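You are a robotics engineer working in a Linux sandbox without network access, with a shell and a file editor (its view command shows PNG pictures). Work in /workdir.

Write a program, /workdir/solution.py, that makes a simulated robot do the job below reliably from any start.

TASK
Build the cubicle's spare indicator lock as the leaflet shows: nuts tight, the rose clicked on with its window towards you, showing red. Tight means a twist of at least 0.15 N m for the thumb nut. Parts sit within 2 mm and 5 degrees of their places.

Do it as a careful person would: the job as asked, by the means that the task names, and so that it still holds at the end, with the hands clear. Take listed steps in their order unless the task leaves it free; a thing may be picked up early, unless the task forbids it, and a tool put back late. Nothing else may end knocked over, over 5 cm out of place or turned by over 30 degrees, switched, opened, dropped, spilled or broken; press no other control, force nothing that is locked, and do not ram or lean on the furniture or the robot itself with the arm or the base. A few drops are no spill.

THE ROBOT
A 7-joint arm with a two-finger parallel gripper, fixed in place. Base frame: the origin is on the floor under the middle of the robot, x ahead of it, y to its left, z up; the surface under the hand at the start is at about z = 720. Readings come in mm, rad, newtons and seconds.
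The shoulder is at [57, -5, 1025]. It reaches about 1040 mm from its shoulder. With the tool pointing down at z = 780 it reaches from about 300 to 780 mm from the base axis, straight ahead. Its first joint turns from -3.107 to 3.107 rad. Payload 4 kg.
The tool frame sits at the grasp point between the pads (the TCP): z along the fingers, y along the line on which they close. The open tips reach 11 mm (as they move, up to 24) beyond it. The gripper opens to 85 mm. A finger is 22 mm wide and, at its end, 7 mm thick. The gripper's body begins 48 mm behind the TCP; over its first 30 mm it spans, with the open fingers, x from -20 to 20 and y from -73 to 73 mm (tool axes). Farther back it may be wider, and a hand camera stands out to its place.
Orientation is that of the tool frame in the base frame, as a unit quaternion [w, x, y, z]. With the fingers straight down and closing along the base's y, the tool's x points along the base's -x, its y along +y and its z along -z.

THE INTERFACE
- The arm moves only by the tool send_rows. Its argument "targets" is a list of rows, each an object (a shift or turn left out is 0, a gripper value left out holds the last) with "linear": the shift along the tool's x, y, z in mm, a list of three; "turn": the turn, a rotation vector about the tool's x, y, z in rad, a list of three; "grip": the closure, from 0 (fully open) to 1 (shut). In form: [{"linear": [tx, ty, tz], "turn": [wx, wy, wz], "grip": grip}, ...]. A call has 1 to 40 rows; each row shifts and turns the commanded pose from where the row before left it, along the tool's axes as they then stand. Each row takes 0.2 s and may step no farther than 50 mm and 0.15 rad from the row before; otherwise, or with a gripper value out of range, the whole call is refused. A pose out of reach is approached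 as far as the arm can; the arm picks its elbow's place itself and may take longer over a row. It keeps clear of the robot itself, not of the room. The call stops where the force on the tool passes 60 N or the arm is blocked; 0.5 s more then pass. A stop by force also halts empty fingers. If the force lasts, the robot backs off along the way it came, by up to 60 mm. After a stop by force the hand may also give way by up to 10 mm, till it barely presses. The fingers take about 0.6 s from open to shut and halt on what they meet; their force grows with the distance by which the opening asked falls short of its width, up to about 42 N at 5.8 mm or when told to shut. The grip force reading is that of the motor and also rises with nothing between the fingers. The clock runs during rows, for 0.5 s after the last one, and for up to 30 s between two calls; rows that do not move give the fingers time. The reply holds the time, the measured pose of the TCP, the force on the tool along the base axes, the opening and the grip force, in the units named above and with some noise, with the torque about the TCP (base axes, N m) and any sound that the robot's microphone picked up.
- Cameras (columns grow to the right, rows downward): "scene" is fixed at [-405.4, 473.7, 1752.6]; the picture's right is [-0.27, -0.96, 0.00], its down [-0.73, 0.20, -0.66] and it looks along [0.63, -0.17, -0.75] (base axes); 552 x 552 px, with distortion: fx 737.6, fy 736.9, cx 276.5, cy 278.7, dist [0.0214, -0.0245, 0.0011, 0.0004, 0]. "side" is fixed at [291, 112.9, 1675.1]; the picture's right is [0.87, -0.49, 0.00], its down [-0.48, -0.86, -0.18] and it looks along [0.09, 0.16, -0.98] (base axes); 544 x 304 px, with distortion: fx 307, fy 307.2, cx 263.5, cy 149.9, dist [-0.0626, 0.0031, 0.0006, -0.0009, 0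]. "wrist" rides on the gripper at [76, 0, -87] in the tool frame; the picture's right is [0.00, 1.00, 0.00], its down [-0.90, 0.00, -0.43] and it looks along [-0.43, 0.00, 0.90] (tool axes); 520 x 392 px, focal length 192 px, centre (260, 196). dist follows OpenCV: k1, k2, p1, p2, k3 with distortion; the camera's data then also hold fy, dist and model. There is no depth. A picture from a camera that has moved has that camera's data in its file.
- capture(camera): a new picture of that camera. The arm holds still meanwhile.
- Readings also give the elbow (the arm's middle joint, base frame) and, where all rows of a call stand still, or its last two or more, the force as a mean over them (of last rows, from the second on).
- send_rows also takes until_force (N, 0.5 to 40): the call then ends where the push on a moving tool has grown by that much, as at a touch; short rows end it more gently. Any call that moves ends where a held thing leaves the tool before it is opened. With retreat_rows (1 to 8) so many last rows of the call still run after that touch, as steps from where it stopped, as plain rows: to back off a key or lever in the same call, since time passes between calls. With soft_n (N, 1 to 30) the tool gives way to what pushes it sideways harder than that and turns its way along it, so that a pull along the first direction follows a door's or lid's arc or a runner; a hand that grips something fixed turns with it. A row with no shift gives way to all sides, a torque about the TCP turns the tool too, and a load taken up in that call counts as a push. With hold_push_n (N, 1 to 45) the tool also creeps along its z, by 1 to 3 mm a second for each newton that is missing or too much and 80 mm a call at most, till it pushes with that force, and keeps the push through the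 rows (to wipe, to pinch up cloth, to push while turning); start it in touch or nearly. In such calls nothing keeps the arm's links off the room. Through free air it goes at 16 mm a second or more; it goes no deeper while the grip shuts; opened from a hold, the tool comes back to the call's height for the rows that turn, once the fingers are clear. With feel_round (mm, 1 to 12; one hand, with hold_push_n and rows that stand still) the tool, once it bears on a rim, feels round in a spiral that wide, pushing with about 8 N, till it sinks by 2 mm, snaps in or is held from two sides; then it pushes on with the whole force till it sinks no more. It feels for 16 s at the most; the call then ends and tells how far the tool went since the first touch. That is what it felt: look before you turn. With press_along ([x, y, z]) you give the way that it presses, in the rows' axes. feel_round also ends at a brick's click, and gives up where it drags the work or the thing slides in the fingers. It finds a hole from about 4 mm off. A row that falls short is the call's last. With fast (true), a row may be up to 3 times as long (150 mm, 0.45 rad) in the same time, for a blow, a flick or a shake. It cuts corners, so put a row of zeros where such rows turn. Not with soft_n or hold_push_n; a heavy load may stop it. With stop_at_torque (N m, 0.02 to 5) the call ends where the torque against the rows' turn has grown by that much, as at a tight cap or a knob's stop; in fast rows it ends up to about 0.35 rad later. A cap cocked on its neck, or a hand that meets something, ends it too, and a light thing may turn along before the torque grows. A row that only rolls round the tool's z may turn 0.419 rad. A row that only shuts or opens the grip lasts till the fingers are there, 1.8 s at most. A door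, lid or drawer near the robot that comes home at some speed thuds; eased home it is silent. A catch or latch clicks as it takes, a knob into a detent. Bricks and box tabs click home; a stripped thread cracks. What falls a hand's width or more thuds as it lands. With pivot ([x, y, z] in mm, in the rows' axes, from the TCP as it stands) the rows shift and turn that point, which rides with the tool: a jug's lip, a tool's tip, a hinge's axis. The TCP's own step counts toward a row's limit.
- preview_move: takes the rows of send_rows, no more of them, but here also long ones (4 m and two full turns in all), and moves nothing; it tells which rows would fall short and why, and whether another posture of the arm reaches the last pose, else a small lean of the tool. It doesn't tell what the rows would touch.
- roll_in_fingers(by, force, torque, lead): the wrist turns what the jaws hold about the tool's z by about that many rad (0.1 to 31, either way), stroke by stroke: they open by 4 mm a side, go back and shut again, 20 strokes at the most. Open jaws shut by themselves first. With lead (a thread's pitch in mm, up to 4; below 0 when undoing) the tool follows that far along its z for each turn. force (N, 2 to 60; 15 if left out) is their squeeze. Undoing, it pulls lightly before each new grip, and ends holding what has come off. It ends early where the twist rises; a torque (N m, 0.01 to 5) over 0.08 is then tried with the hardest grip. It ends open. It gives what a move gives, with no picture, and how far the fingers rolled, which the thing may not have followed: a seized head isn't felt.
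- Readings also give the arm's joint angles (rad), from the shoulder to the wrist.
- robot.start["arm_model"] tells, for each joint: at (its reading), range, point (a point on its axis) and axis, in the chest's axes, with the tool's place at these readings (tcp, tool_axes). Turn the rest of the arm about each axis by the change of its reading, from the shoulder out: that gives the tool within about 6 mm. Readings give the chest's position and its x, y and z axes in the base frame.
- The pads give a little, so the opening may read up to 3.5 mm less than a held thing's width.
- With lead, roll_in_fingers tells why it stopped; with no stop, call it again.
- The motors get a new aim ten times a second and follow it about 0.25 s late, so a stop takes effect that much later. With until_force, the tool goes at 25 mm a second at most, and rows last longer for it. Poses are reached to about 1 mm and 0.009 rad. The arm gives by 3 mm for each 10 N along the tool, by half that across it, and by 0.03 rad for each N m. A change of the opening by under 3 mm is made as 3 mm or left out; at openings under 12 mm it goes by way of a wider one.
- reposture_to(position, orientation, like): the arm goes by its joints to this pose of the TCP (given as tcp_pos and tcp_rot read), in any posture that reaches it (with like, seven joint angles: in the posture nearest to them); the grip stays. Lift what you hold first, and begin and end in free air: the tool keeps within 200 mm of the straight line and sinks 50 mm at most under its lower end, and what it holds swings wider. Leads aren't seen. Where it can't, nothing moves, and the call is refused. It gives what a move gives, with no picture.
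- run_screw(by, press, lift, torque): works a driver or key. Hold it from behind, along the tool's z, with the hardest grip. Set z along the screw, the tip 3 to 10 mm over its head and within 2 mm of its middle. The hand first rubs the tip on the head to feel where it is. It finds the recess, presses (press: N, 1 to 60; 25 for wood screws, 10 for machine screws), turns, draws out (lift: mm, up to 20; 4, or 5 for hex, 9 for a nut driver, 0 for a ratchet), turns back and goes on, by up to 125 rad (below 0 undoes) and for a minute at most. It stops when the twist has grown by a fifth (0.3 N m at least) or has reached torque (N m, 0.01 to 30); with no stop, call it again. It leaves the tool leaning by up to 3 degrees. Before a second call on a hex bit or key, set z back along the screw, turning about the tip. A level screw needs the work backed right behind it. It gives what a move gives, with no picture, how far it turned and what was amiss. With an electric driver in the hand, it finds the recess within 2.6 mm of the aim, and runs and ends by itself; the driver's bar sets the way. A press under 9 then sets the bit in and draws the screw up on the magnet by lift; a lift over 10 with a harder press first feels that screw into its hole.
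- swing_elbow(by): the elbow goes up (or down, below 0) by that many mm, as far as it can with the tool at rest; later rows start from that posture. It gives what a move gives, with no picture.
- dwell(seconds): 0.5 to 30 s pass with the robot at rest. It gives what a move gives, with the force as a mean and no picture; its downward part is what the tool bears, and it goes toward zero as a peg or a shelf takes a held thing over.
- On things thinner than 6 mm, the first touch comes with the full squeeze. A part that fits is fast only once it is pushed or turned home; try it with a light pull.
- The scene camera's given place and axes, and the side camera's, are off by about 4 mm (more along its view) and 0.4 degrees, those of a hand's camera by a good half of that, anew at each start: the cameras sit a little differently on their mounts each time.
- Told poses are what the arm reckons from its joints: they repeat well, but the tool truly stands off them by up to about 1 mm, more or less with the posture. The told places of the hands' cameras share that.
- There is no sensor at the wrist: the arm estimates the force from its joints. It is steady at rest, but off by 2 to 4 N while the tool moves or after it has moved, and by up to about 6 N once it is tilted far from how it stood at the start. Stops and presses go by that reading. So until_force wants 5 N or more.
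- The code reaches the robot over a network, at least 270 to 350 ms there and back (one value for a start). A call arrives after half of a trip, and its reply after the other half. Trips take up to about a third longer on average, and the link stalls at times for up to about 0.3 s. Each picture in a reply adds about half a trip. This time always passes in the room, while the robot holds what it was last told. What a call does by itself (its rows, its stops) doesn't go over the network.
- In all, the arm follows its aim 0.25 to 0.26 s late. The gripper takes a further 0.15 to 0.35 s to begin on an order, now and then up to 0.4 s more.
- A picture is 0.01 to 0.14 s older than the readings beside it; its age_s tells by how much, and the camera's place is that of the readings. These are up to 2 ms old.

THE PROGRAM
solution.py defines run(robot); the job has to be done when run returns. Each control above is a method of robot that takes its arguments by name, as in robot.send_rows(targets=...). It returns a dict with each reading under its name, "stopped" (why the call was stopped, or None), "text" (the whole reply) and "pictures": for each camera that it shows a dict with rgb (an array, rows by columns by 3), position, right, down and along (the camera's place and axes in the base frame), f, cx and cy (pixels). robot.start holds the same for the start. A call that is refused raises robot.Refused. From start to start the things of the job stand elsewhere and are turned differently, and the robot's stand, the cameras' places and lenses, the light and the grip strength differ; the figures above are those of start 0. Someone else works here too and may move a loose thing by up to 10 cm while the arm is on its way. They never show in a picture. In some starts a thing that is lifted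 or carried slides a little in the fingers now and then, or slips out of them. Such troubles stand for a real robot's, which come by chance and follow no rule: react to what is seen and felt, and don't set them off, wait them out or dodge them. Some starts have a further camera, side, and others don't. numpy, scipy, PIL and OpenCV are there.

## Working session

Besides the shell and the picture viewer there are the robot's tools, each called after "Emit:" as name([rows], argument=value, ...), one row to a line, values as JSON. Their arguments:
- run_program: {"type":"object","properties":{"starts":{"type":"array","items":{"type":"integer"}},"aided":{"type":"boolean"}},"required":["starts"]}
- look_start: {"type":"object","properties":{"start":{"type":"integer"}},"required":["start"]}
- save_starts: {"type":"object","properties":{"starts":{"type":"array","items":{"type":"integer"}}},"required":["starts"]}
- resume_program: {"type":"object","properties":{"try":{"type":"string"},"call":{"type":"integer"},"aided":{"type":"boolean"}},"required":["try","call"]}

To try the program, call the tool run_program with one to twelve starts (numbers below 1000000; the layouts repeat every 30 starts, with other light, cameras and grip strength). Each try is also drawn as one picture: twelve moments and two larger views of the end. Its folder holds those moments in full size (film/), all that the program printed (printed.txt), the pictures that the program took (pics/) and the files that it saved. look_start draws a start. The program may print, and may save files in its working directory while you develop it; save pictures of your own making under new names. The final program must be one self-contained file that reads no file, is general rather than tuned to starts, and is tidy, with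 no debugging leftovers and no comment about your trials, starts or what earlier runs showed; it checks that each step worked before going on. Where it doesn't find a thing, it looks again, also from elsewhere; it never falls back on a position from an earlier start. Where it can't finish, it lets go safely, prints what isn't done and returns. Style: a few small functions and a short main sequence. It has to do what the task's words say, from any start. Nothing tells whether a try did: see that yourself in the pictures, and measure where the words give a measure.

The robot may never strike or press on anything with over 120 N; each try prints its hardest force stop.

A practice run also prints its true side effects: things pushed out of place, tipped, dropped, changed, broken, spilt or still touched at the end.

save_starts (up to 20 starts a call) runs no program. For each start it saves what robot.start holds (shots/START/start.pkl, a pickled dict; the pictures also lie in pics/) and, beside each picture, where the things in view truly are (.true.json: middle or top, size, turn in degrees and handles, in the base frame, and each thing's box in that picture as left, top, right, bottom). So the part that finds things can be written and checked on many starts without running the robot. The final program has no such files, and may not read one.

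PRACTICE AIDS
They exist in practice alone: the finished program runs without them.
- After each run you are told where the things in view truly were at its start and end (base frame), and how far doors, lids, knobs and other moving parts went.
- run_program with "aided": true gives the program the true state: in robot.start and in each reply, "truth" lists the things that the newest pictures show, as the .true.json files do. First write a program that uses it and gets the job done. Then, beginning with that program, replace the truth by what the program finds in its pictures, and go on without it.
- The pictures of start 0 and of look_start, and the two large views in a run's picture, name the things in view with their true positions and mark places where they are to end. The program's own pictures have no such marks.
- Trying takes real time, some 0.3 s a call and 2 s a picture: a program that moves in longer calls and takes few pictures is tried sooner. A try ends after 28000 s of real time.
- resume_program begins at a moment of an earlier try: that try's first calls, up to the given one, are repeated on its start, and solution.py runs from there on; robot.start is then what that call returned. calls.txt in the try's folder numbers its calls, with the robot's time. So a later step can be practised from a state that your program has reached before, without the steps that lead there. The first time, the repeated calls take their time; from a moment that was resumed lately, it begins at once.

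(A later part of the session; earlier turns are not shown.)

```bash
cd /workdir && cat src/c_parts.py src/d_vision.py
```

```text
def case_shape():
    s = Shape().box(-85, 85, -43, 43, 0, 10).solid(-65, 65, -28, 28, 10, 14).solid(-65, -62.1, -28, 28, 10, 27.7)
    half = [(62.1, 8.6), (65, 8.6), (65, 28), (-65, 28)]
    s.loop(half + [(x, -y) for x, y in half[::-1]] + [(62.1, -25.1), (-62.1, -25.1), (-62.1, 25.1), (62.1, 25.1)], 27.7)
    s.cylinder(-14, 0, 10, 14, 17.8).arc(-14, 0, 6.3, 17.8)
    for k in -1, 1:
        s.solid(-65, 65, 25.1 * k, 28 * k, 10, 27.7).solid(62.1, 65, 8.6 * k, 28 * k, 10, 27.7)
        s.box(22, 28, 8.4 * k, 11.9 * k, 14, 21).rod(-36, 9 * k, 2, 14, 22)
        s.cylinder(53 * k, 16 * k, 4.5, 14, 27.9).rod(53 * k, 16 * k, 2.5, 27.9, 41)
    return s.paint(GREY, (-80, -30, 30, 80), (-38, 0, 38), [9])


def block_shape():
    s = Shape().box(-5.95, 5.95, -14.95, 14.95, 0, 12.8).box(5.7, 11.3, -2.9, 2.9, 5, 12.6)
    s.paint(GREY, (-4, 4), (-13, -4, 4, 13), (2, 11)).paint(GREY, [9], [0], [9])
    return s.arc(0, 9, 2.25, 12.8).arc(0, -9, 2.25, 12.8)


def hub_shape():
    s = Shape().cylinder(0, 0, 5.9, 0.5, 4).cylinder(0, 0, 8.85, 4, 7.8).cylinder(0, 0, 7.75, 7.8, 18.8)
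    s.paint(BRASS, (-4.5, 4.5), (-4.5, 4.5), (6, 11, 16)).paint(BRASS, (11, 14, 18), (-2.8, 2.8), [6.3])
    return s.box(7, 20.7, -4.5, 4.5, 4.8, 7.8).cylinder(16.5, 0, 2.5, 7.8, 12.4).rect(-3.4, 3.4, -3.4, 3.4, 18.8)


def bar_shape():
    s = Shape().box(-22.1, 40.9, -7.85, 7.85, 0, 13.1).box(-41.25, -22.1, -10, 10, 8.6, 13.3)
    return s.rect(-38.3, -32.2, -5.95, 5.95, 13.3).paint(GREY, (-27, -15, 0, 20, 38), (-6, 6), (9, 12))


def cover_shape():
    s = Shape().solid(-65, 65, -28, 28, 0, 2).rect(-65, 65, -28, 28, 2).arc(-14, 0, 8.5, 2)
    s.paint(GREY, (-61, -30, 0, 30, 61), (-24, 24), [1]).guard(-14, 0, 20.6, 2, 4.6)
    return s.arc(53, 16, 3, 2).arc(-53, -16, 3, 2).arc(-14, 0, 18.1, 4.6).arc(-14, 0, 20.6, 4.6)


def nut_shape():
    s = Shape().cylinder(0, 0, 10, 0, 12).arc(0, 0, 2.6, 12).arc(0, 0, 2.6, 0)
    return s.paint(BRASS, (-5.5, 5.5), (-5.5, 5.5), (2, 6, 10))


def disc_shape():
    s = Shape().cylinder(0, 0, 17, 10, 18).line((-17, 0, 18), (17, 0, 18)).box(-3, 3, -3, 3, 0, 10)
    return s.paint(RED, (-10, 0, 10), (-10, -4), [17]).paint(BLUE, (-10, 0, 10), (4, 10), [17])


def rose_shape():
    s = Shape().cylinder(0, 0, 24, 0, 12.6).rod(0, 0, 22.5, 12.6, 14.2).arc(0, 0, 22.5, 14.2)
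    s.paint(GREY, (-15, 15), (-15, 0, 15), (3, 12))
    start, span = np.radians(-129), np.radians(78)
    for _ in range(3):  # the window alone tells the turn, so it counts threefold
        s.arc(0, 0, 7.6, 14.2, start, span).arc(0, 0, 16.2, 14.2, start, span)
        for a in start, start + span:
            s.line(*[(r * np.cos(a), r * np.sin(a), 14.2) for r in (7.6, 16.2)])
    return s


def board_shape():
    """The work board with its rests, and the table under it."""
    s = Shape().box(-290, 290, -135, 135, -9, 0).box(-700, 700, -180, 400, -60, -9)
    return s.solid(-60, 60, -98, -52, 0, 8).rod(-215, -55, 11, 0, 5).rod(144, 14, 11, 0, 12.5)


def tip_depth(gap):
    """How far the fingertips reach beyond the TCP at this opening."""
    return np.sqrt(56 ** 2 - (gap / 2 - 6) ** 2) - 31.9


def finger_shape(gap):
    """What hides things from the hand camera, in the tool frame."""
    s, tip = Shape().solid(-35, 35, -45, 45, -140, -48), tip_depth(gap)
    for k in -1, 1:
        s.solid(-12, 12, k * (gap / 2 + 0.5), k * (gap / 2 + 10), tip - 40, tip + 1)
        s.solid(-21, 21, k * (gap / 2 - 6), k * (gap / 2 + 40), -70, tip - 36)
    return s


def pad_shape():
    """The edges of the wide open pads, in the tool frame."""
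    s = Shape()
    for k in -1, 1:
        s.line((11, 49.3 * k, -24), (11, 49.3 * k, 8)).line((11, 44.25 * k, -24), (11, 44.25 * k, 5))
        s.line((-10.75, 42.6 * k, -24), (-10.75, 42.6 * k, 5.5)).line((-5, 42.6 * k, 11.5), (5, 42.6 * k, 11.5))
        s.line((11, 44.6 * k, -25.75), (11, 48.3 * k, -25.75)).line((11, 44.6 * k, 8.75), (11, 48.3 * k, 8.75))
    return s


@cache
def hand_points(*gaps):
    """Points on the hand and wrist, with the fingers at each of these openings, in the tool frame."""
    points = [grid((45, 70, 98), (0, 45), (-72, -100, -125)), grid((-40, 0, 40), (0, 45), (-120, -190, -260, -340))]
    for gap in gaps:
        y, tip = gap / 2, tip_depth(gap)
        points += [grid(np.linspace(-11, 11, 7), (y, y + 3.4, y + 6.8), tip - np.array([0, 3, 6, 10, 16, 24]))]
        points += [grid((-8, 0, 8), [y + 3 + 0.4 * up], [tip - up]) for up in (13, 19, 26, 37)]
        points += [grid((-20, 0, 20), (0, 20, y + 31), (-35, -48, -78))]
    return np.vstack([np.vstack(points) * (1, side, 1) for side in (-1, 1)])


@dataclass(eq=False)
class Part:
    name: str
    shape: Shape
    seat: tuple  # where it belongs, in the case's frame
    depth: float  # from where it first meets what takes it, down to its seat
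    slack: float  # how far above its seat it may be let go
    holds: list  # for each: the point to grip, the width there, and the turns about z of the grip
    at: np.ndarray = None  # where it was last seen
    fitted: bool = False

    @cached_property
    def grasps(self):
        """Poses of the tool in the part's frame, with the widths gripped and how awkward they are."""
        leans, sides, bites = np.radians([0, 8, 15, 23, 32, 41, 50, 65, 80, 95]), (0, 2, 4, 6, 8), (5, 3, 1.5, 8, 11)
        poses, widths, costs = [], [], []
        for rank, (point, width, yaws) in enumerate(self.holds):
            turns = shift(*point) @ np.array([turn(z=yaw) for yaw in yaws])
            for lean, side, bite in product({*leans, *-leans}, {*sides, *np.negative(sides)}, bites):
                poses += list(turns @ turn(y=lean) @ shift(side, 0, tip_depth(width) - bite) @ DOWN)
                costs += [0.5 * rank + 0.8 * abs(lean) + 0.03 * abs(side) + 0.02 * abs(bite - 5)] * len(yaws)
                widths += [width] * len(yaws)
        return np.array(poses), np.array(widths), np.array(costs)


def lock_parts():
    """In the leaflet's order. Seated, all are turned like the case."""
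    ways, all_round = round_about(2), round_about(24)
    return [
        Part("click block", block_shape(), (-36, 0, 14), 9, 5, [((0, 0, 10), 30, ways), ((2.7, 0, 10), 17.3, ways + np.pi / 2)]),
        Part("crank hub", hub_shape(), (-14, 0, 14), 4, 1.8, [((0, 0, 15), 15.6, all_round)]),
        Part("latch bar", bar_shape(), (37.75, 0, 14), 14, 3, [((-1, 0, 11), 15.8, ways)]),
        Part("cover", cover_shape(), (0, 0, 28), 14, 3.5, [((0, 0, 1), 56, ways)]),
        Part("left nut", NUT, (-53, -16, 36), 6, 2, [((0, 0, 6.5), 20, all_round)]),
        Part("right nut", NUT, (53, 16, 36), 6, 2, [((0, 0, 6.5), 20, all_round)]),
        Part("disc", disc_shape(), (-14, 0, 23), 10, 2, [((0, 0, 15), 34, all_round)]),
        Part("rose", rose_shape(), (-14, 0, 30), 12, 2.5, [((0, 0, 7), 48, all_round)])]


CASE, NUT, BOARD, PADS = case_shape(), nut_shape(), board_shape(), pad_shape()
LEAFLET, LEAFLET_PLACE = Shape().box(-350, 350, 0, 60, -20, 320), shift(0, 134, -9) @ turn(x=-np.pi / 6)
TOLD_MOUNT = shift(75.8, 0, -86.65) @ turn(y=-0.4447) @ turn(z=np.pi / 2)


# ---------------------------------------------------------------- fitting shapes to pictures

def hues(rgb):
    """For each pixel, as logarithms: red over green, blue over green, and green."""
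    r, g, b = np.log(cv2.GaussianBlur(rgb.astype(np.float32), (0, 0), 0.8) + 8).transpose(2, 0, 1)
    return np.dstack([r - g, b - g, g])


def colours(hue):
    """How surely each pixel is GREY, BRASS, RED, BLUE and GREEN."""
    def above(value, limit):
        return (0.5 + (value - limit) / 0.14).clip(0, 1)
    r, b = hue[..., 0], hue[..., 1]
    red, blue = above(r, 0.45) * above(b, -0.3), above(b, 0.45)
    brass, green = above(-b, 0.36) * above(r, -0.15), above(-r, 0.22) * (1 - blue)
    return [1 - np.max([brass, red, blue, green], axis=0), brass, red, blue, green]


class View:
    """A picture, with the poses of its camera and of the tool."""

    def __init__(self, picture, mount=TOLD_MOUNT, gap=85.0):
        axes = Rotation.from_matrix(np.c_[picture["right"], picture["down"], picture["along"]]).as_matrix()
        self.tool = pose(picture["position"], axes) @ inv(TOLD_MOUNT)
        self.camera, self.fingers = self.tool @ mount, finger_shape(gap)
        self.rgb, self.f = picture["rgb"], picture["f"]
        self.centre = np.array([picture["cx"], picture["cy"]]) - 0.5
        tone = cv2.GaussianBlur(np.sqrt(self.rgb.astype(np.float32) + 4), (0, 0), 0.6)
        self.slopes = cv2.Scharr(tone, -1, 1, 0) / 32, cv2.Scharr(tone, -1, 0, 1) / 32

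    @cached_property
    def hues(self):
        return hues(self.rgb)

    @cached_property
    def layers(self):
        """Maps of the edges in eight directions, then of the colours."""
        (gx, gy), angles = self.slopes, np.arange(8) * np.pi / 8
        total = (gx ** 2 + gy ** 2).sum(-1) + 1e-6
        edges = [((gx * np.cos(a) + gy * np.sin(a)) ** 2).sum(-1) ** 2 / total / (total + 0.25) for a in angles]
        edges = [cv2.GaussianBlur(cv2.dilate(e, np.ones((3, 3))), (0, 0), 0.8) for e in edges]
        return np.array(edges + colours(self.hues), np.float32)

    @cached_property
    def busy(self):
        """Where edges run in crossing directions, as round a part and not along a table's edge."""
        gx, gy = self.slopes
        xx, xy, yy = (gx * gx).sum(-1), (gx * gy).sum(-1), (gy * gy).sum(-1)
        xx, xy, yy = (cv2.GaussianBlur(a * (xx + yy) / ((xx + yy) ** 2 + 0.3), (0, 0), 6) for a in (xx, xy, yy))
        return (14 * (xx + yy - np.hypot(xx - yy, 2 * xy)) - 0.5).clip(0, 1)

    def pixels(self, local):
        return self.centre + self.f * local[..., :2] / local[..., 2:].clip(1)

    def project(self, points):
        return self.pixels(apply(inv(self.camera), points))

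    def shows(self, points, others=()):
        """Whether each point lies in the picture, behind neither the fingers nor other things."""
        uv = self.project(points)
        seen = (uv > 4).all(-1) & (uv < np.array(self.rgb.shape[1::-1]) - 5).all(-1)
        for shape, at in [(self.fingers, self.tool), *others]:
            seen &= ~shape.hides(apply(inv(at), points), apply(inv(at), self.camera[:3, 3]))
        return seen

    def outline(self, shape, poses, others=(), every=1):
        """For each pose: edge points (camera frame), their pixels and normals, and which show."""
        local = inv(self.camera) @ poses
        eyes = inv(local)[:, :3, 3]
        points, tangents = shape.outline(eyes, every)
        seen = ~shape.hides(points, eyes[:, None]) & self.shows(apply(poses, points), others)
        near = apply(local, points)
        uv = self.pixels(near)
        along = self.pixels(apply(local, points + 0.1 * tangents)) - uv
        return near, uv, along[..., ::-1] * (1, -1) / (norm(along, axis=-1, keepdims=True) + 1e-9), seen

    def nearest_edges(self, uv, normals, reach):
        """How far along its normal the likeliest edge lies from each pixel, and how clear it is."""
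        steps = np.arange(-np.ceil(2.5 * reach), np.ceil(2.5 * reach) + 0.1, 0.25)
        nx, ny = normals.T.astype(np.float32)[..., None]
        lines = [(uv[:, :1] + side * ny + steps * nx, uv[:, 1:] - side * nx + steps * ny) for side in (-0.7, 0.7)]
        gx, gy = (sum(cv2.remap(slope, *np.float32(line), cv2.INTER_CUBIC) for line in lines) / 2 for slope in self.slopes)
        across = ((gx * nx[..., None] + gy * ny[..., None]) ** 2).sum(-1)
        total, slope = (gx ** 2 + gy ** 2).sum(-1) + 1e-6, np.sqrt(across)
        before, here, after = slope[:, :-2], slope[:, 1:-1], slope[:, 2:]
        clear = ((here >= before) & (here > after)) * ((across / total) ** 2 * across / (across + 0.12))[:, 1:-1]
        best = np.arange(len(uv)), (clear * np.exp(-0.5 * (steps[1:-1] / reach) ** 2)).argmax(1)
        fine = (before - after)[best] / np.minimum((before - 2 * here + after)[best], -1e-6)
        return steps[1:-1][best[1]] + 0.125 * fine.clip(-1, 1), clear[best]

    def match(self, shape, at, reach, others=()):
        """Edge offsets, their weights, and how twists of the shape and the camera change them."""
        near, uv, normals, seen = (a[0] for a in self.outline(shape, at[None], others))
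        if not seen.any():
            return np.zeros(0), np.zeros(0), np.zeros((0, 12))
        near, uv, normals = near[seen], uv[seen], normals[seen]
        offsets, clear = self.nearest_edges(uv, normals, reach)
        pull = np.c_[normals, -(normals * near[:, :2]).sum(1) / near[:, 2]] * self.f / near[:, 2:]
        own = inv(at) @ self.camera
        own_pull = pull @ own[:3, :3].T
        rates = np.c_[own_pull, np.cross(apply(own, near), own_pull), -pull, -np.cross(near, pull)]
        return offsets, clear / (1 + (offsets / (0.6 * reach)) ** 2) ** 2, rates


def matches(views, shape, at, reach, others=()):
    return [np.concatenate(a) for a in zip(*(view.match(shape, at, reach, others) for view in views))]


def agreement(views, shape, at, others=()):
    """From 0 to 1: the share of the shape's edges that the pictures bear out."""
    _, weights, _ = matches(views, shape, at, 1.5, others)
    return weights.sum() / (len(weights) + 5)


def fit(views, shape, guess, spread, reaches=(3, 2, 1.5, 1, 1), others=(), frame=np.eye(4), start=None):
    """The pose that lays the shape's edges on the pictures'.

    spread: how far it may be from the guess, along and about the axes of frame (given in the shape's)."""
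    at, stiffness = guess if start is None else start, 1 / np.array(spread, float) ** 2
    carry = np.array([twist_of(frame @ twist(1e-4 * e) @ inv(frame)) for e in np.eye(6)]).T / 1e-4
    for reach in reaches:
        offsets, weights, rates = matches(views, shape, at, reach, others)
        rates = rates[:, :6] @ carry
        pulls = rates.T @ (weights * offsets) - stiffness * twist_of(inv(guess @ frame) @ at @ frame)
        step = np.linalg.solve(rates.T @ (weights[:, None] * rates) + np.diag(stiffness), pulls)
        at = at @ frame @ twist(step) @ inv(frame)
    return at


def fit_mount(views, shape, at):
    """The camera's pose on the tool, from views all round a level thing and from the open pads."""
    stiffness = 1 / np.array([50, 50, 50, 0.005, 0.005, 1, 3, 3, 4, 0.005, 0.005, 0.005]) ** 2
    mount, total, pad_views = TOLD_MOUNT, np.zeros(12), [copy.copy(view) for view in views]
    for reach, pads in [(reach, 0) for reach in (8, 8, 6, 6, 4, 4, 3, 2, 1.5, 1)] + [(reach, 1) for reach in (2, 2, 1.5, 1, 1, 1)]:
        for view, pad_view in zip(views, pad_views):
            view.camera, pad_view.camera, pad_view.fingers = view.tool @ mount, mount, Shape()
        offsets, weights, rates = matches(pad_views, PADS, np.eye(4), reach)
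        of_pads = offsets, pads * weights, rates * np.repeat([0, 1], 6)
        offsets, weights, rates = (np.concatenate(a) for a in zip(of_pads, matches(views, shape, at, reach)))
        weights = weights / reach ** 2
        step = np.linalg.solve(rates.T @ (weights[:, None] * rates) + np.diag(stiffness),
                               rates.T @ (weights * offsets) - stiffness * total)
        at, mount, total = at @ twist(step[:6]), mount @ twist(step[6:]), total + step
    return at, mount
```

```bash
cd /workdir && cat src/e_search.py src/f_arm.py
```

```text
# ---------------------------------------------------------------- searching pictures for shapes

def even_turns(count):
    """Orientations spread evenly over all there are."""
    s = np.arange(count) + 0.5
    a, b, r = 2 * np.pi * s / np.sqrt(2), 2 * np.pi * s / 1.533751168755204, s / count
    halves = np.sqrt(r) * [np.sin(a), np.cos(a)], np.sqrt(1 - r) * [np.sin(b), np.cos(b)]
    return Rotation.from_quat(np.vstack(halves).T).as_matrix()


UPRIGHT, ANYHOW = spin(np.outer(np.arange(90) * np.pi / 45, (0, 0, 1))), even_turns(4000)
LEVEL, LOOSE = [5, 5, 2, 0.01, 0.01, 0.2], [5, 5, 5, 0.3, 0.3, 0.3]


def sums(view, layer, uv, seen, steps):
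    """For each pose and each step across the picture: the sum of the layers under the pose's points."""
    _, height, width = view.layers.shape
    cells = (layer * height + uv[..., 1].round()) * width + uv[..., 0].round()
    cells, columns = np.unique(cells[seen].astype(int), return_inverse=True)
    counts = csr_matrix((np.ones(len(columns), np.float32), (np.nonzero(seen)[0], columns)), (len(uv), len(cells)))
    return counts @ view.layers.take(cells[:, None] + steps.round().astype(int) @ (1, width), mode="clip")


def colour_sums(view, shape, poses, others, steps):
    spots = apply(poses, shape.spots[:, :3])
    seen = view.shows(spots, others)
    return sums(view, shape.spots[:, 3], view.project(spots), seen, steps), seen.sum(1, keepdims=True)


def brass_overlap(view, shape, at, others):
    """The area common to the shape and the brass around it in the picture, and the area of either."""
    across, eye = np.linspace(-1, 1, 41) * (shape.radius + 8), view.camera[:3, 3]
    patch = apply(at, shape.middle) + grid(across, across, [0]) @ view.camera[:3, :3].T
    patch = patch[view.shows(patch, others)]
    inside = shape.hides(apply(inv(at), 2 * patch - eye), apply(inv(at), eye))
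    x, y = view.project(patch).round().astype(int).T
    return np.minimum(view.layers[BRASS, y, x], inside).sum(), np.maximum(view.layers[BRASS, y, x], inside).sum()


def likeness(views, shape, at, others=()):
    """How well the pictures bear out the shape's edges and colours at this pose, from 0 to 1."""
    edges = agreement(views, shape, at, others)
    if BRASS in shape.spots[:, 3]:
        common, either = np.sum([brass_overlap(view, shape, at, others) for view in views], axis=0)
        return np.sqrt(edges) * common / (either + 1)
    hits, count = np.sum([colour_sums(view, shape, at[None], others, np.zeros((1, 2))) for view in views], axis=0)
    return edges * hits.sum() / max(1, count.sum())


def rough_poses(views, shape, place, turns, others, keep):
    """The likeliest of these orientations, each with the shape's middle moved to the best spot near place."""
    poses = np.tile(np.eye(4), (len(turns), 1, 1))
    poses[:, :3, :3], poses[:, :3, 3] = turns, place - turns @ shape.middle
    reach = np.arange(-(6 + shape.radius // 8 * 2), 7 + shape.radius // 8 * 2, 2)
    moves, totals = grid(reach, reach, (-9, -4.5, 0, 4.5)), [0, 1, 0, 1]
    for view in views:
        steps = view.project(place + moves) - view.project(place)
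        _, uv, normals, seen = view.outline(shape, poses, others, every=len(shape.points) // 70 + 1)
        layer = np.round(np.arctan2(normals[..., 1], normals[..., 0]) * 8 / np.pi) % 8
        new = sums(view, layer, uv, seen, steps), seen.sum(1, keepdims=True), *colour_sums(view, shape, poses, others, steps)
        totals = [a + b for a, b in zip(totals, new)]
    score, found = totals[0] / totals[1] * totals[2] / totals[3], []
    for i in np.argsort(-score.max(1)):
        if all(np.trace(at[:3, :3].T @ turns[i]) < 2.8 for at in found):
            found.append(shift(*moves[score[i].argmax()]) @ poses[i])
            if len(found) == keep:
                break
    return found


def search(views, shape, place, upright, others, solids):
    """The best pose with the shape's middle near place and the shape resting on the solids, and its likeness."""
    views = sorted((view for view in views if view.shows(place[None], others).all()),
                   key=lambda view: norm(view.camera[:3, 3] - place))[:4]
    if not views:
        return None, 0
    turns, spread, keep = (UPRIGHT, LEVEL, 3) if upright else (ANYHOW, LOOSE, 14)
    middle = pose(shape.middle)

    def polished(at, reaches=(3, 2, 1.5, 1, 1)):
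        at = fit(views, shape, at, spread, reaches, others, middle)
        rests = abs(clearance(apply(at, shape.points), solids).min()) < 4.5
        upside_down = tilt(at) > 2.2 and shape is not NUT
        return at, rests * likeness(views, shape, at, others) * (1 - 0.15 * upside_down)

    best, _ = max(map(polished, rough_poses(views, shape, place, turns, others, keep)), key=second)
    twins = [np.eye(4), turn(z=np.pi)] + [turn(x=np.pi), turn(y=np.pi)] * (not upright)
    return max((polished(best @ middle @ twin @ inv(middle), (2, 2, 1.5, 1.5, 1, 1, 1)) for twin in twins), key=second)


def second(pair):
    return pair[1]


def likely_places(views, board, shape, others):
    """The spots on and around the board that show most of the shape's colours, best first."""
    us, vs = np.arange(-402, 403, 3), np.arange(-162, 130, 3)
    cells, own = grid(us, vs, [2]), np.unique(shape.spots[:, 3]).astype(int)
    points, beside = apply(board, cells), (abs(cells[:, :2]) > (286, 131)).any(1)
    total, count = np.zeros(len(cells)), np.full(len(cells), 0.3)
    for view in views:
        x, y = view.project(points).round().astype(int).T
        seen = view.shows(points) & (y < view.centre[1] + 8)
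        count[seen] += 1
        seen[seen] = view.shows(points[seen], others)
        x, y = x[seen], y[seen]
        total[seen] += view.layers[own[:, None], y, x].max(0) * np.where(beside[seen] & (GREY in own), view.busy[y, x], 1)
    total[clearance(points + (0, 0, 3), others) < 7] = 0
    share = cv2.GaussianBlur((total / count).reshape(len(us), -1), (0, 0), shape.radius / 8, borderType=cv2.BORDER_CONSTANT).ravel()
    while share.max() > 0.05:
        best = points[share.argmax()]
        share[norm(points - best, axis=1) < 0.7 * shape.radius + 9] = 0
        yield best + (0, 0, shape.middle[2] - 2)


def board_in(picture, height):
    """The pose of the green board's top, with y away from the robot, or None unless all of it shows."""
    span = np.arange(-1200, 1201, 3)
    ray = grid(span, span, [height]).reshape(len(span), -1, 3) - picture["position"]
    uv = ray @ np.c_[picture["right"], picture["down"]] / (ray @ picture["along"]).clip(1)[..., None]
    bend = 1 + picture.get("dist", [0])[0] * (uv ** 2).sum(-1, keepdims=True).clip(max=2)
    uv = uv * bend * picture["f"] + (picture["cx"] - 0.5, picture["cy"] - 0.5)
    green = colours(hues(cv2.remap(picture["rgb"], uv.astype(np.float32), None, cv2.INTER_LINEAR)))[-1] > 0.5
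    green = cv2.morphologyEx(green.astype(np.uint8), cv2.MORPH_OPEN, np.ones((5, 5)))
    for contour in cv2.findContours(green.T.copy(), cv2.RETR_EXTERNAL, cv2.CHAIN_APPROX_SIMPLE)[0]:
        middle, size, degrees = cv2.minAreaRect(contour)
        if (abs(np.sort(size) * 3 / (268, 577) - 1) < 0.08).all():
            at = shift(*(np.array(middle) * 3 - 1200), height) @ turn(z=np.radians(degrees + 90 * (size[0] < size[1])))
            return at if at[:2, 1] @ at[:2, 3] > 0 else at @ turn(z=np.pi)
    return None
# ---------------------------------------------------------------- the arm

class Arm:
    """Moves the tool to poses in the base frame and takes pictures with the hand camera."""

    def __init__(self, robot):
        self.robot, self.reading = robot, robot.start
        self.mount, self.offset = TOLD_MOUNT, np.zeros(3)
        self.aim = self.tool
        model = robot.start["arm_model"]
        first, shoulder, _, elbow, _, wrist, _ = np.array(model["point"])
        self.shoulder = np.add(robot.start["chest position"], (*first[:2], shoulder[2]))
        self.span, self.hand = norm(elbow - shoulder) + norm(wrist - elbow) - 7, norm(model["tcp"] - wrist)

    @property
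    def tool(self):
        w, x, y, z = self.reading["tcp_rot"]
        return pose(self.reading["tcp_pos"] + self.offset, Rotation.from_quat([x, y, z, w]).as_matrix())

    @property
    def gap(self):
        return self.reading["finger_gap"]

    def bearing(self, at):
        return np.arctan2(at[..., 1, 3] - self.shoulder[1], at[..., 0, 3] - self.shoulder[0])

    def wrist(self, at):
        """From the shoulder to the wrist, with the tool at this pose."""
        return at[..., :3, 3] - self.hand * at[..., :3, 2] - self.shoulder

    def strain(self, poses):
        """How awkward each pose of the tool is for the arm; infinite where it can't be taken."""
        lean, wrist = np.pi - tilt(poses), self.wrist(poses)
        beyond = (norm(wrist, axis=-1) - self.span).clip(0) / self.hand
        cramped = (330 - norm(wrist[..., :2], axis=-1)).clip(0) / 100
        rolled = (abs(wrap(heading(poses) - self.bearing(poses))) - 2.3).clip(0)
        cost = 0.3 * lean + 0.6 * lean ** 2 + 12 * beyond + 2 * cramped ** 2 + 0.8 * rolled ** 2
        return np.where((lean < 0.95) & (beyond < 0.2) & (cramped < 0.75), cost, np.inf)

    def reaching(self, target, pivot):
        """The least tilt about pivot that brings the target within reach."""
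        bearing = self.bearing(target)
        for angle in np.arange(0, 0.9, 0.005):
            lean = pose(pivot) @ turn(angle * np.sin(bearing), -angle * np.cos(bearing)) @ pose(-pivot)
            if norm(self.wrist(lean @ target)) < self.span:
                break
        return lean

    def lean_and_roll(self, at):
        """The tool's lean from straight down, and its roll from facing away from the robot."""
        axis = np.cross((0, 0, -1.0), at[:3, 2])
        lean = axis / (norm(axis) + 1e-12) * np.arctan2(norm(axis), -at[2, 2])
        return lean, wrap(heading(spin(-lean) @ at[:3, :3]) - self.bearing(at))

    def path(self, start, end, step):
        """Poses along a straight line, rolling the way that keeps the wrist off its stops."""
        (lean0, roll0), (lean1, roll1) = self.lean_and_roll(start), self.lean_and_roll(end)
        roll, joint = wrap(roll1 - roll0), self.reading["joint angles"][6]
        if abs(roll) > 0.3:
            roll = wrap(joint + roll) - joint
        sweep, way = roll + wrap(self.bearing(end) - self.bearing(start)), (end - start)[:3, 3]
        count = int(max(norm(way) / step, (abs(sweep) + norm(lean1 - lean0)) / 0.145)) + 1
        return np.array([pose(start[:3, 3] + t * way, spin(lean0 + t * (lean1 - lean0)))
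                         @ turn(z=roll0 + self.bearing(start) + t * sweep) @ DOWN for t in np.arange(count + 1) / count])

    def call(self, control, **arguments):
        """Returns why the call was stopped, or None."""
        self.reading = getattr(self.robot, control)(**arguments)
        return self.reading["stopped"]

    def move(self, *targets, step=45, **options):
        """Goes through the targets. Returns why that ended early, or None."""
        rows, stopped = [], None
        for start, end in zip((self.aim, *targets), targets):
            poses = self.path(start, end, step)
            rows += [{"linear": m[:3, 3].tolist(), "turn": spin_of(m).tolist()} for m in inv(poses[:-1]) @ poses[1:]]
        while rows and not stopped:
            rows, stopped = rows[40:], self.call("send_rows", targets=rows[:40], **options)
            if not stopped and "out of reach" in self.reading["text"]:
                stopped = "out of reach"
        self.aim = self.tool if stopped else targets[-1]
        return stopped

    def go(self, *targets, step=45):
        """A move that nothing should stop."""
        stopped = self.move(*targets, step=step)
        if stopped:
            raise Trouble(f"the move ended early: {stopped}")

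    def settle(self, target, within=0.35):
        """Goes to the target and comes at it again until the joints' friction leaves it close."""
        self.go(target, step=15)
        for _ in range(5):
            error = (target - self.tool)[:3, 3] * (1, 1, 0)
            dbg("    settle", error.round(2))  #DBG
            if norm(error) < within:
                break
            self.aim, away = pose(-0.8 * error) @ self.aim, pose(-3 * target[:3, 2] - 2 * self.wrist(target) / self.span) @ target
            self.go(away, away, away, target)

    def open_to(self, gap):
        self.call("send_rows", targets=[{"grip": float(np.clip(1 - gap / 85, 0, 1))}])

    def look(self):
        picture = self.robot.capture(camera="wrist")["pictures"]["wrist"]
        view = View(picture, self.mount, self.gap)
        drift = 0.4 * (view.tool - self.tool)[:3, 3]
        self.offset, self.aim = self.offset + drift, pose(drift) @ self.aim
        return view

    def viewpoint(self, place, yaw, height, lean=0.0):
        """A pose of the tool with the camera so high over place, on the side given by yaw."""
        target = pose(place) @ turn(z=yaw) @ turn(y=lean) @ shift(0.2 * height - 76, 0, height - 87) @ DOWN
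        return self.reaching(shift(z=10) @ target, place) @ target

    def twisted(self):
        joints = self.reading["joint angles"]
        return abs(joints[2]) > 1.3 or abs(joints[4]) > 1.4 or joints[5] < 0

    def untwist(self, target):
        """Goes to the target by the joints, ending with the elbow up and the wrist bent down."""
        x, y, z, w = Rotation.from_matrix(target[:3, :3]).as_quat()
        like = [self.bearing(target), 0.6, 0, 1.4, 0, 1.1, self.lean_and_roll(target)[1]]
        stopped = self.call("reposture_to", position=(target[:3, 3] - self.offset).tolist(),
                            orientation=[w, x, y, z], like=np.array(like).tolist())
        self.aim = self.tool
        if stopped:
            raise Trouble(f"the change of posture ended early: {stopped}")
```

```bash
cd /workdir && cat exp1.py
```

```text
import pickle
LOG=[]
def f6(m): 
    t=twist_of(m); return np.r_[t[:3].round(2),np.degrees(t[3:]).round(2)].tolist()
PARTS=dict(block=('click block',block_shape(),(-3,0,-6.5),30,2,4,(-36,0,14),8.5),
 hub=('crank hub',hub_shape(),(-6,0,-9.5),15.6,0,9.5,(-14,0,14),4),
 bar=('sliding latch bar',bar_shape(),(0,0,-7),15.8,-2,7.5,(37.75,0,14),14),
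 cover=('cover plate',cover_shape(),(0,0,-2.5),56,0,-2,(0,0,28),14),
 nut=('thumb nut',nut_shape(),(0,0,-6),20,0,2.5,(-53,-16,40),2),
 nut2=('thumb nut',nut_shape(),(0,0,-6),20,0,2.5,(53,16,40),2),
 disc=('red and blue indicator disc',disc_shape(),(0,0,-9),34,0,11.5,(-14,0,23),10),
 rose=('window rose',rose_shape(),(0,0,-7),48,0,3,(-14,0,30),4))
class Spy:
    def __init__(s,r): s.r=r; s.start=r.start; s.n=0
    def __getattr__(s,k):
        def f(**kw):
            r=getattr(s.r,k)(**kw); s.n+=1; s.last=r
            if r.get('stopped'): print('   !call',s.n,k,r.get('time'),r.get('tcp_pos'),r.get('finger_gap'),r['stopped'][:110])
            return r
        return f
def look(arm,tag):
    v=arm.look(); r=arm.robot.last
    arm.truth=r.get('truth'); LOG.append(dict(tag=tag,pic=r['pictures']['wrist'],reading={k:x for k,x in arm.reading.items() if k not in('pictures','truth')},mount=arm.mount,truth=arm.truth))
    return v
def up(m,z): return shift(z=z-m[2,3])@m
def settle(arm,target,n=5):
    arm.move(target,step=20); es=[]
    for i in range(n):
        e=target[:3,3]-arm.tool[:3,3]; es.append(e[:2].round(1).tolist())
        if norm(e[:2])<.35: break
        arm.aim=shift(*(-e*[.8,.8,0]))@arm.aim
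        arm.move(shift(2,2,3)@target); arm.move(target)
    print('  settle',es)
def calibrate(arm,case):
    views=[]; cover=case@shift(0,-125,8)
    for yaw,lean in ((0,0),(-1.1,0),(-2.2,.0),(np.pi,0),(np.pi,.5)):
        t=cover@shift(0,0,55)@turn(x=lean)@turn(z=yaw)@DOWN@shift(x=-30)
        arm.move(t); views.append(look(arm,'cal'))
    m=mount_from_pads(views); print('pads',f6(inv(TOLD_MOUNT)@m))
    cover,arm.mount=fit_mount(views,PARTS['cover'][1],cover,m)
    print('mount',f6(inv(TOLD_MOUNT)@arm.mount),'cover',f6(cover),agreement(views,PARTS['cover'][1],cover),arm.offset)
    views=[]
    for yaw in(np.pi,0):
        arm.move(case@shift(0,0,72)@turn(z=yaw)@DOWN@shift(x=-25)); views.append(look(arm,'case'))
    c=fit(views,CASE,case,[3,3,3,.005,.005,.1]); print('case',f6(c),agreement(views,CASE,c))
    arm.move(up(case@DOWN,830))
    return c
def truth_pose(t,off): return pose(t['centre'])@turn(z=np.radians(t['yaw']))@shift(*off)
def pick(arm,key,truth):
    name,sh,off,w,gx,tz,seat,eng=PARTS[key]
    M=truth_pose([t for t in truth if t['name']==name][key=='nut2'],off)
    if key.startswith('nut'): M=pose(M[:3,3])@turn(z=-.78)
    opts=[shift(gx,0,tz+tip_depth(w))@turn(z=a)@DOWN for a in(0,np.pi)]
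    g=min(opts,key=lambda g:abs(abs(arm.lean_and_roll(M@g)[1])-1.9))
    arm.open_to(min(85,w+14)); arm.move(up(arm.aim,825)); arm.move(up(M@g@shift(x=-65),825)); 
    arm.move(M@g@shift(-65,0,-55)); views=[look(arm,key)]
    arm.move(M@g@shift(-10,0,-32)); views.append(look(arm,key))
    M0=M; M=fit(views,sh,M,[5,5,2,.01,.01,1e-4 if key.startswith('nut') else .2])
    print(key,'fit',f6(inv(M0)@M),round(agreement(views,sh,M),2))
    M=levelled(M); settle(arm,M@g@shift(z=-16),3)
    arm.move(M@g,step=8); before=arm.tool; print('  at',f6(inv(M@g)@arm.tool))
    arm.open_to(0); print('  gap',arm.gap,arm.reading['finger_force'],f6(inv(before)@arm.tool),arm.reading['force'])
    G=inv(arm.tool)@M
    arm.move(shift(z=25)@arm.aim,step=10)
    G1=held(arm,key,G)
    return G1
def held(arm,key,G):
    sh=PARTS[key][1]; v=look(arm,key+'_held'); 
    M=fit([v],sh,v.tool@G,[1.5,1,.3,.02,.02,1e-4 if key.startswith('nut') else .05]); M2=fit([v],sh,v.tool@G,[3,3,3,.1,.1,1e-4 if key.startswith('nut') else .1])
    print('  held',f6(inv(v.tool@G)@M),'free',f6(inv(v.tool@G)@M2),round(agreement([v],sh,M),2),'y',(inv(v.tool)@M)[1,3].round(2))
    return inv(v.tool)@M
def place(arm,key,G,case):
    name,sh,off,w,gx,tz,seat,eng=PARTS[key]
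    S=case@shift(*seat)
    if key.startswith('nut'): S=pose(S[:3,3])@turn(z=-.78); 
    arm.move(up(arm.aim,815)); arm.move(up(S@inv(G),815)); arm.move(shift(z=eng+12)@S@inv(G))
    G=held(arm,key,G)
    t=S@inv(G); settle(arm,shift(z=eng+2)@t)
    look(arm,key+'_hover')
    s=arm.move(shift(z=-2-(2 if key.startswith('nut') else 0))@t,step=1,until_force=6); print('  down',f6(inv(S)@arm.tool@G),arm.reading['force'],s and s[:40])
    if (arm.tool[2,3]-t[2,3])>(3 if key in('cover','bar') else 1.2):
        arm.send([{}]*3,hold_push_n=25 if key=='rose' else 8,feel_round=3); arm.aim=arm.tool; print('  feel',f6(inv(S)@arm.tool@G),arm.reading['text'])
    look(arm,key+'_down')
    if key.startswith('nut'):
        for i in range(6):
            arm.reading=arm.robot.roll_in_fingers(by=9,force=20,torque=.25,lead=1.25); print('  roll',f6(inv(S)@arm.tool@G),[l for l in arm.reading['text'].split('\n') if not l.startswith(('chest','elbow','joint','tcp'))])
            v=look(arm,'roll'); M=max([fit([v],sh,case@shift(*seat[:2],z),[.3,.3,2,.001,.001,.001]) for z in(30,33,36,39)],key=lambda M:agreement([v],sh,M)); print('   nut at',f6(inv(case)@M)[:3],'tip',(inv(case)@arm.tool)[2,3]-tip_depth(20))
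            if arm.reading['stopped']: break
        arm.aim=arm.tool
    else: arm.open_to(w+4.5)
    arm.move(shift(z=30)@arm.aim,step=10); arm.open_to(70)
    v=look(arm,key+'_done'); print('  truth',[(t['centre'],t['yaw'],t['tilt']) for t in arm.truth if t['name']==name])
    M=fit([v],sh,S,[2,2,2,.03,.03,.1]); print('  seen',f6(inv(S)@M),round(agreement([v],sh,M),2))
def run(robot):
    robot=Spy(robot); arm=Arm(robot); truth=robot.start['truth']
    cp=[t for t in truth if t['name']=='cover plate'][0]
    case=truth_pose(cp,(0,125,-10))
    arm.move(up(case@DOWN,950))
    robot.reposture_to(position=arm.reading['tcp_pos'],orientation=arm.reading['tcp_rot'],like=[arm.bearing(arm.tool),.5,0,1.4,0,1.2,-1.5]) if 0 else 0
    look(arm,'over'); truth=arm.truth
    try:
        case=levelled(calibrate(arm,case))
        for key in PARTS:
            G=pick(arm,key,truth); place(arm,key,G,case)
    finally: pickle.dump(LOG,open('log.pkl','wb'))
```

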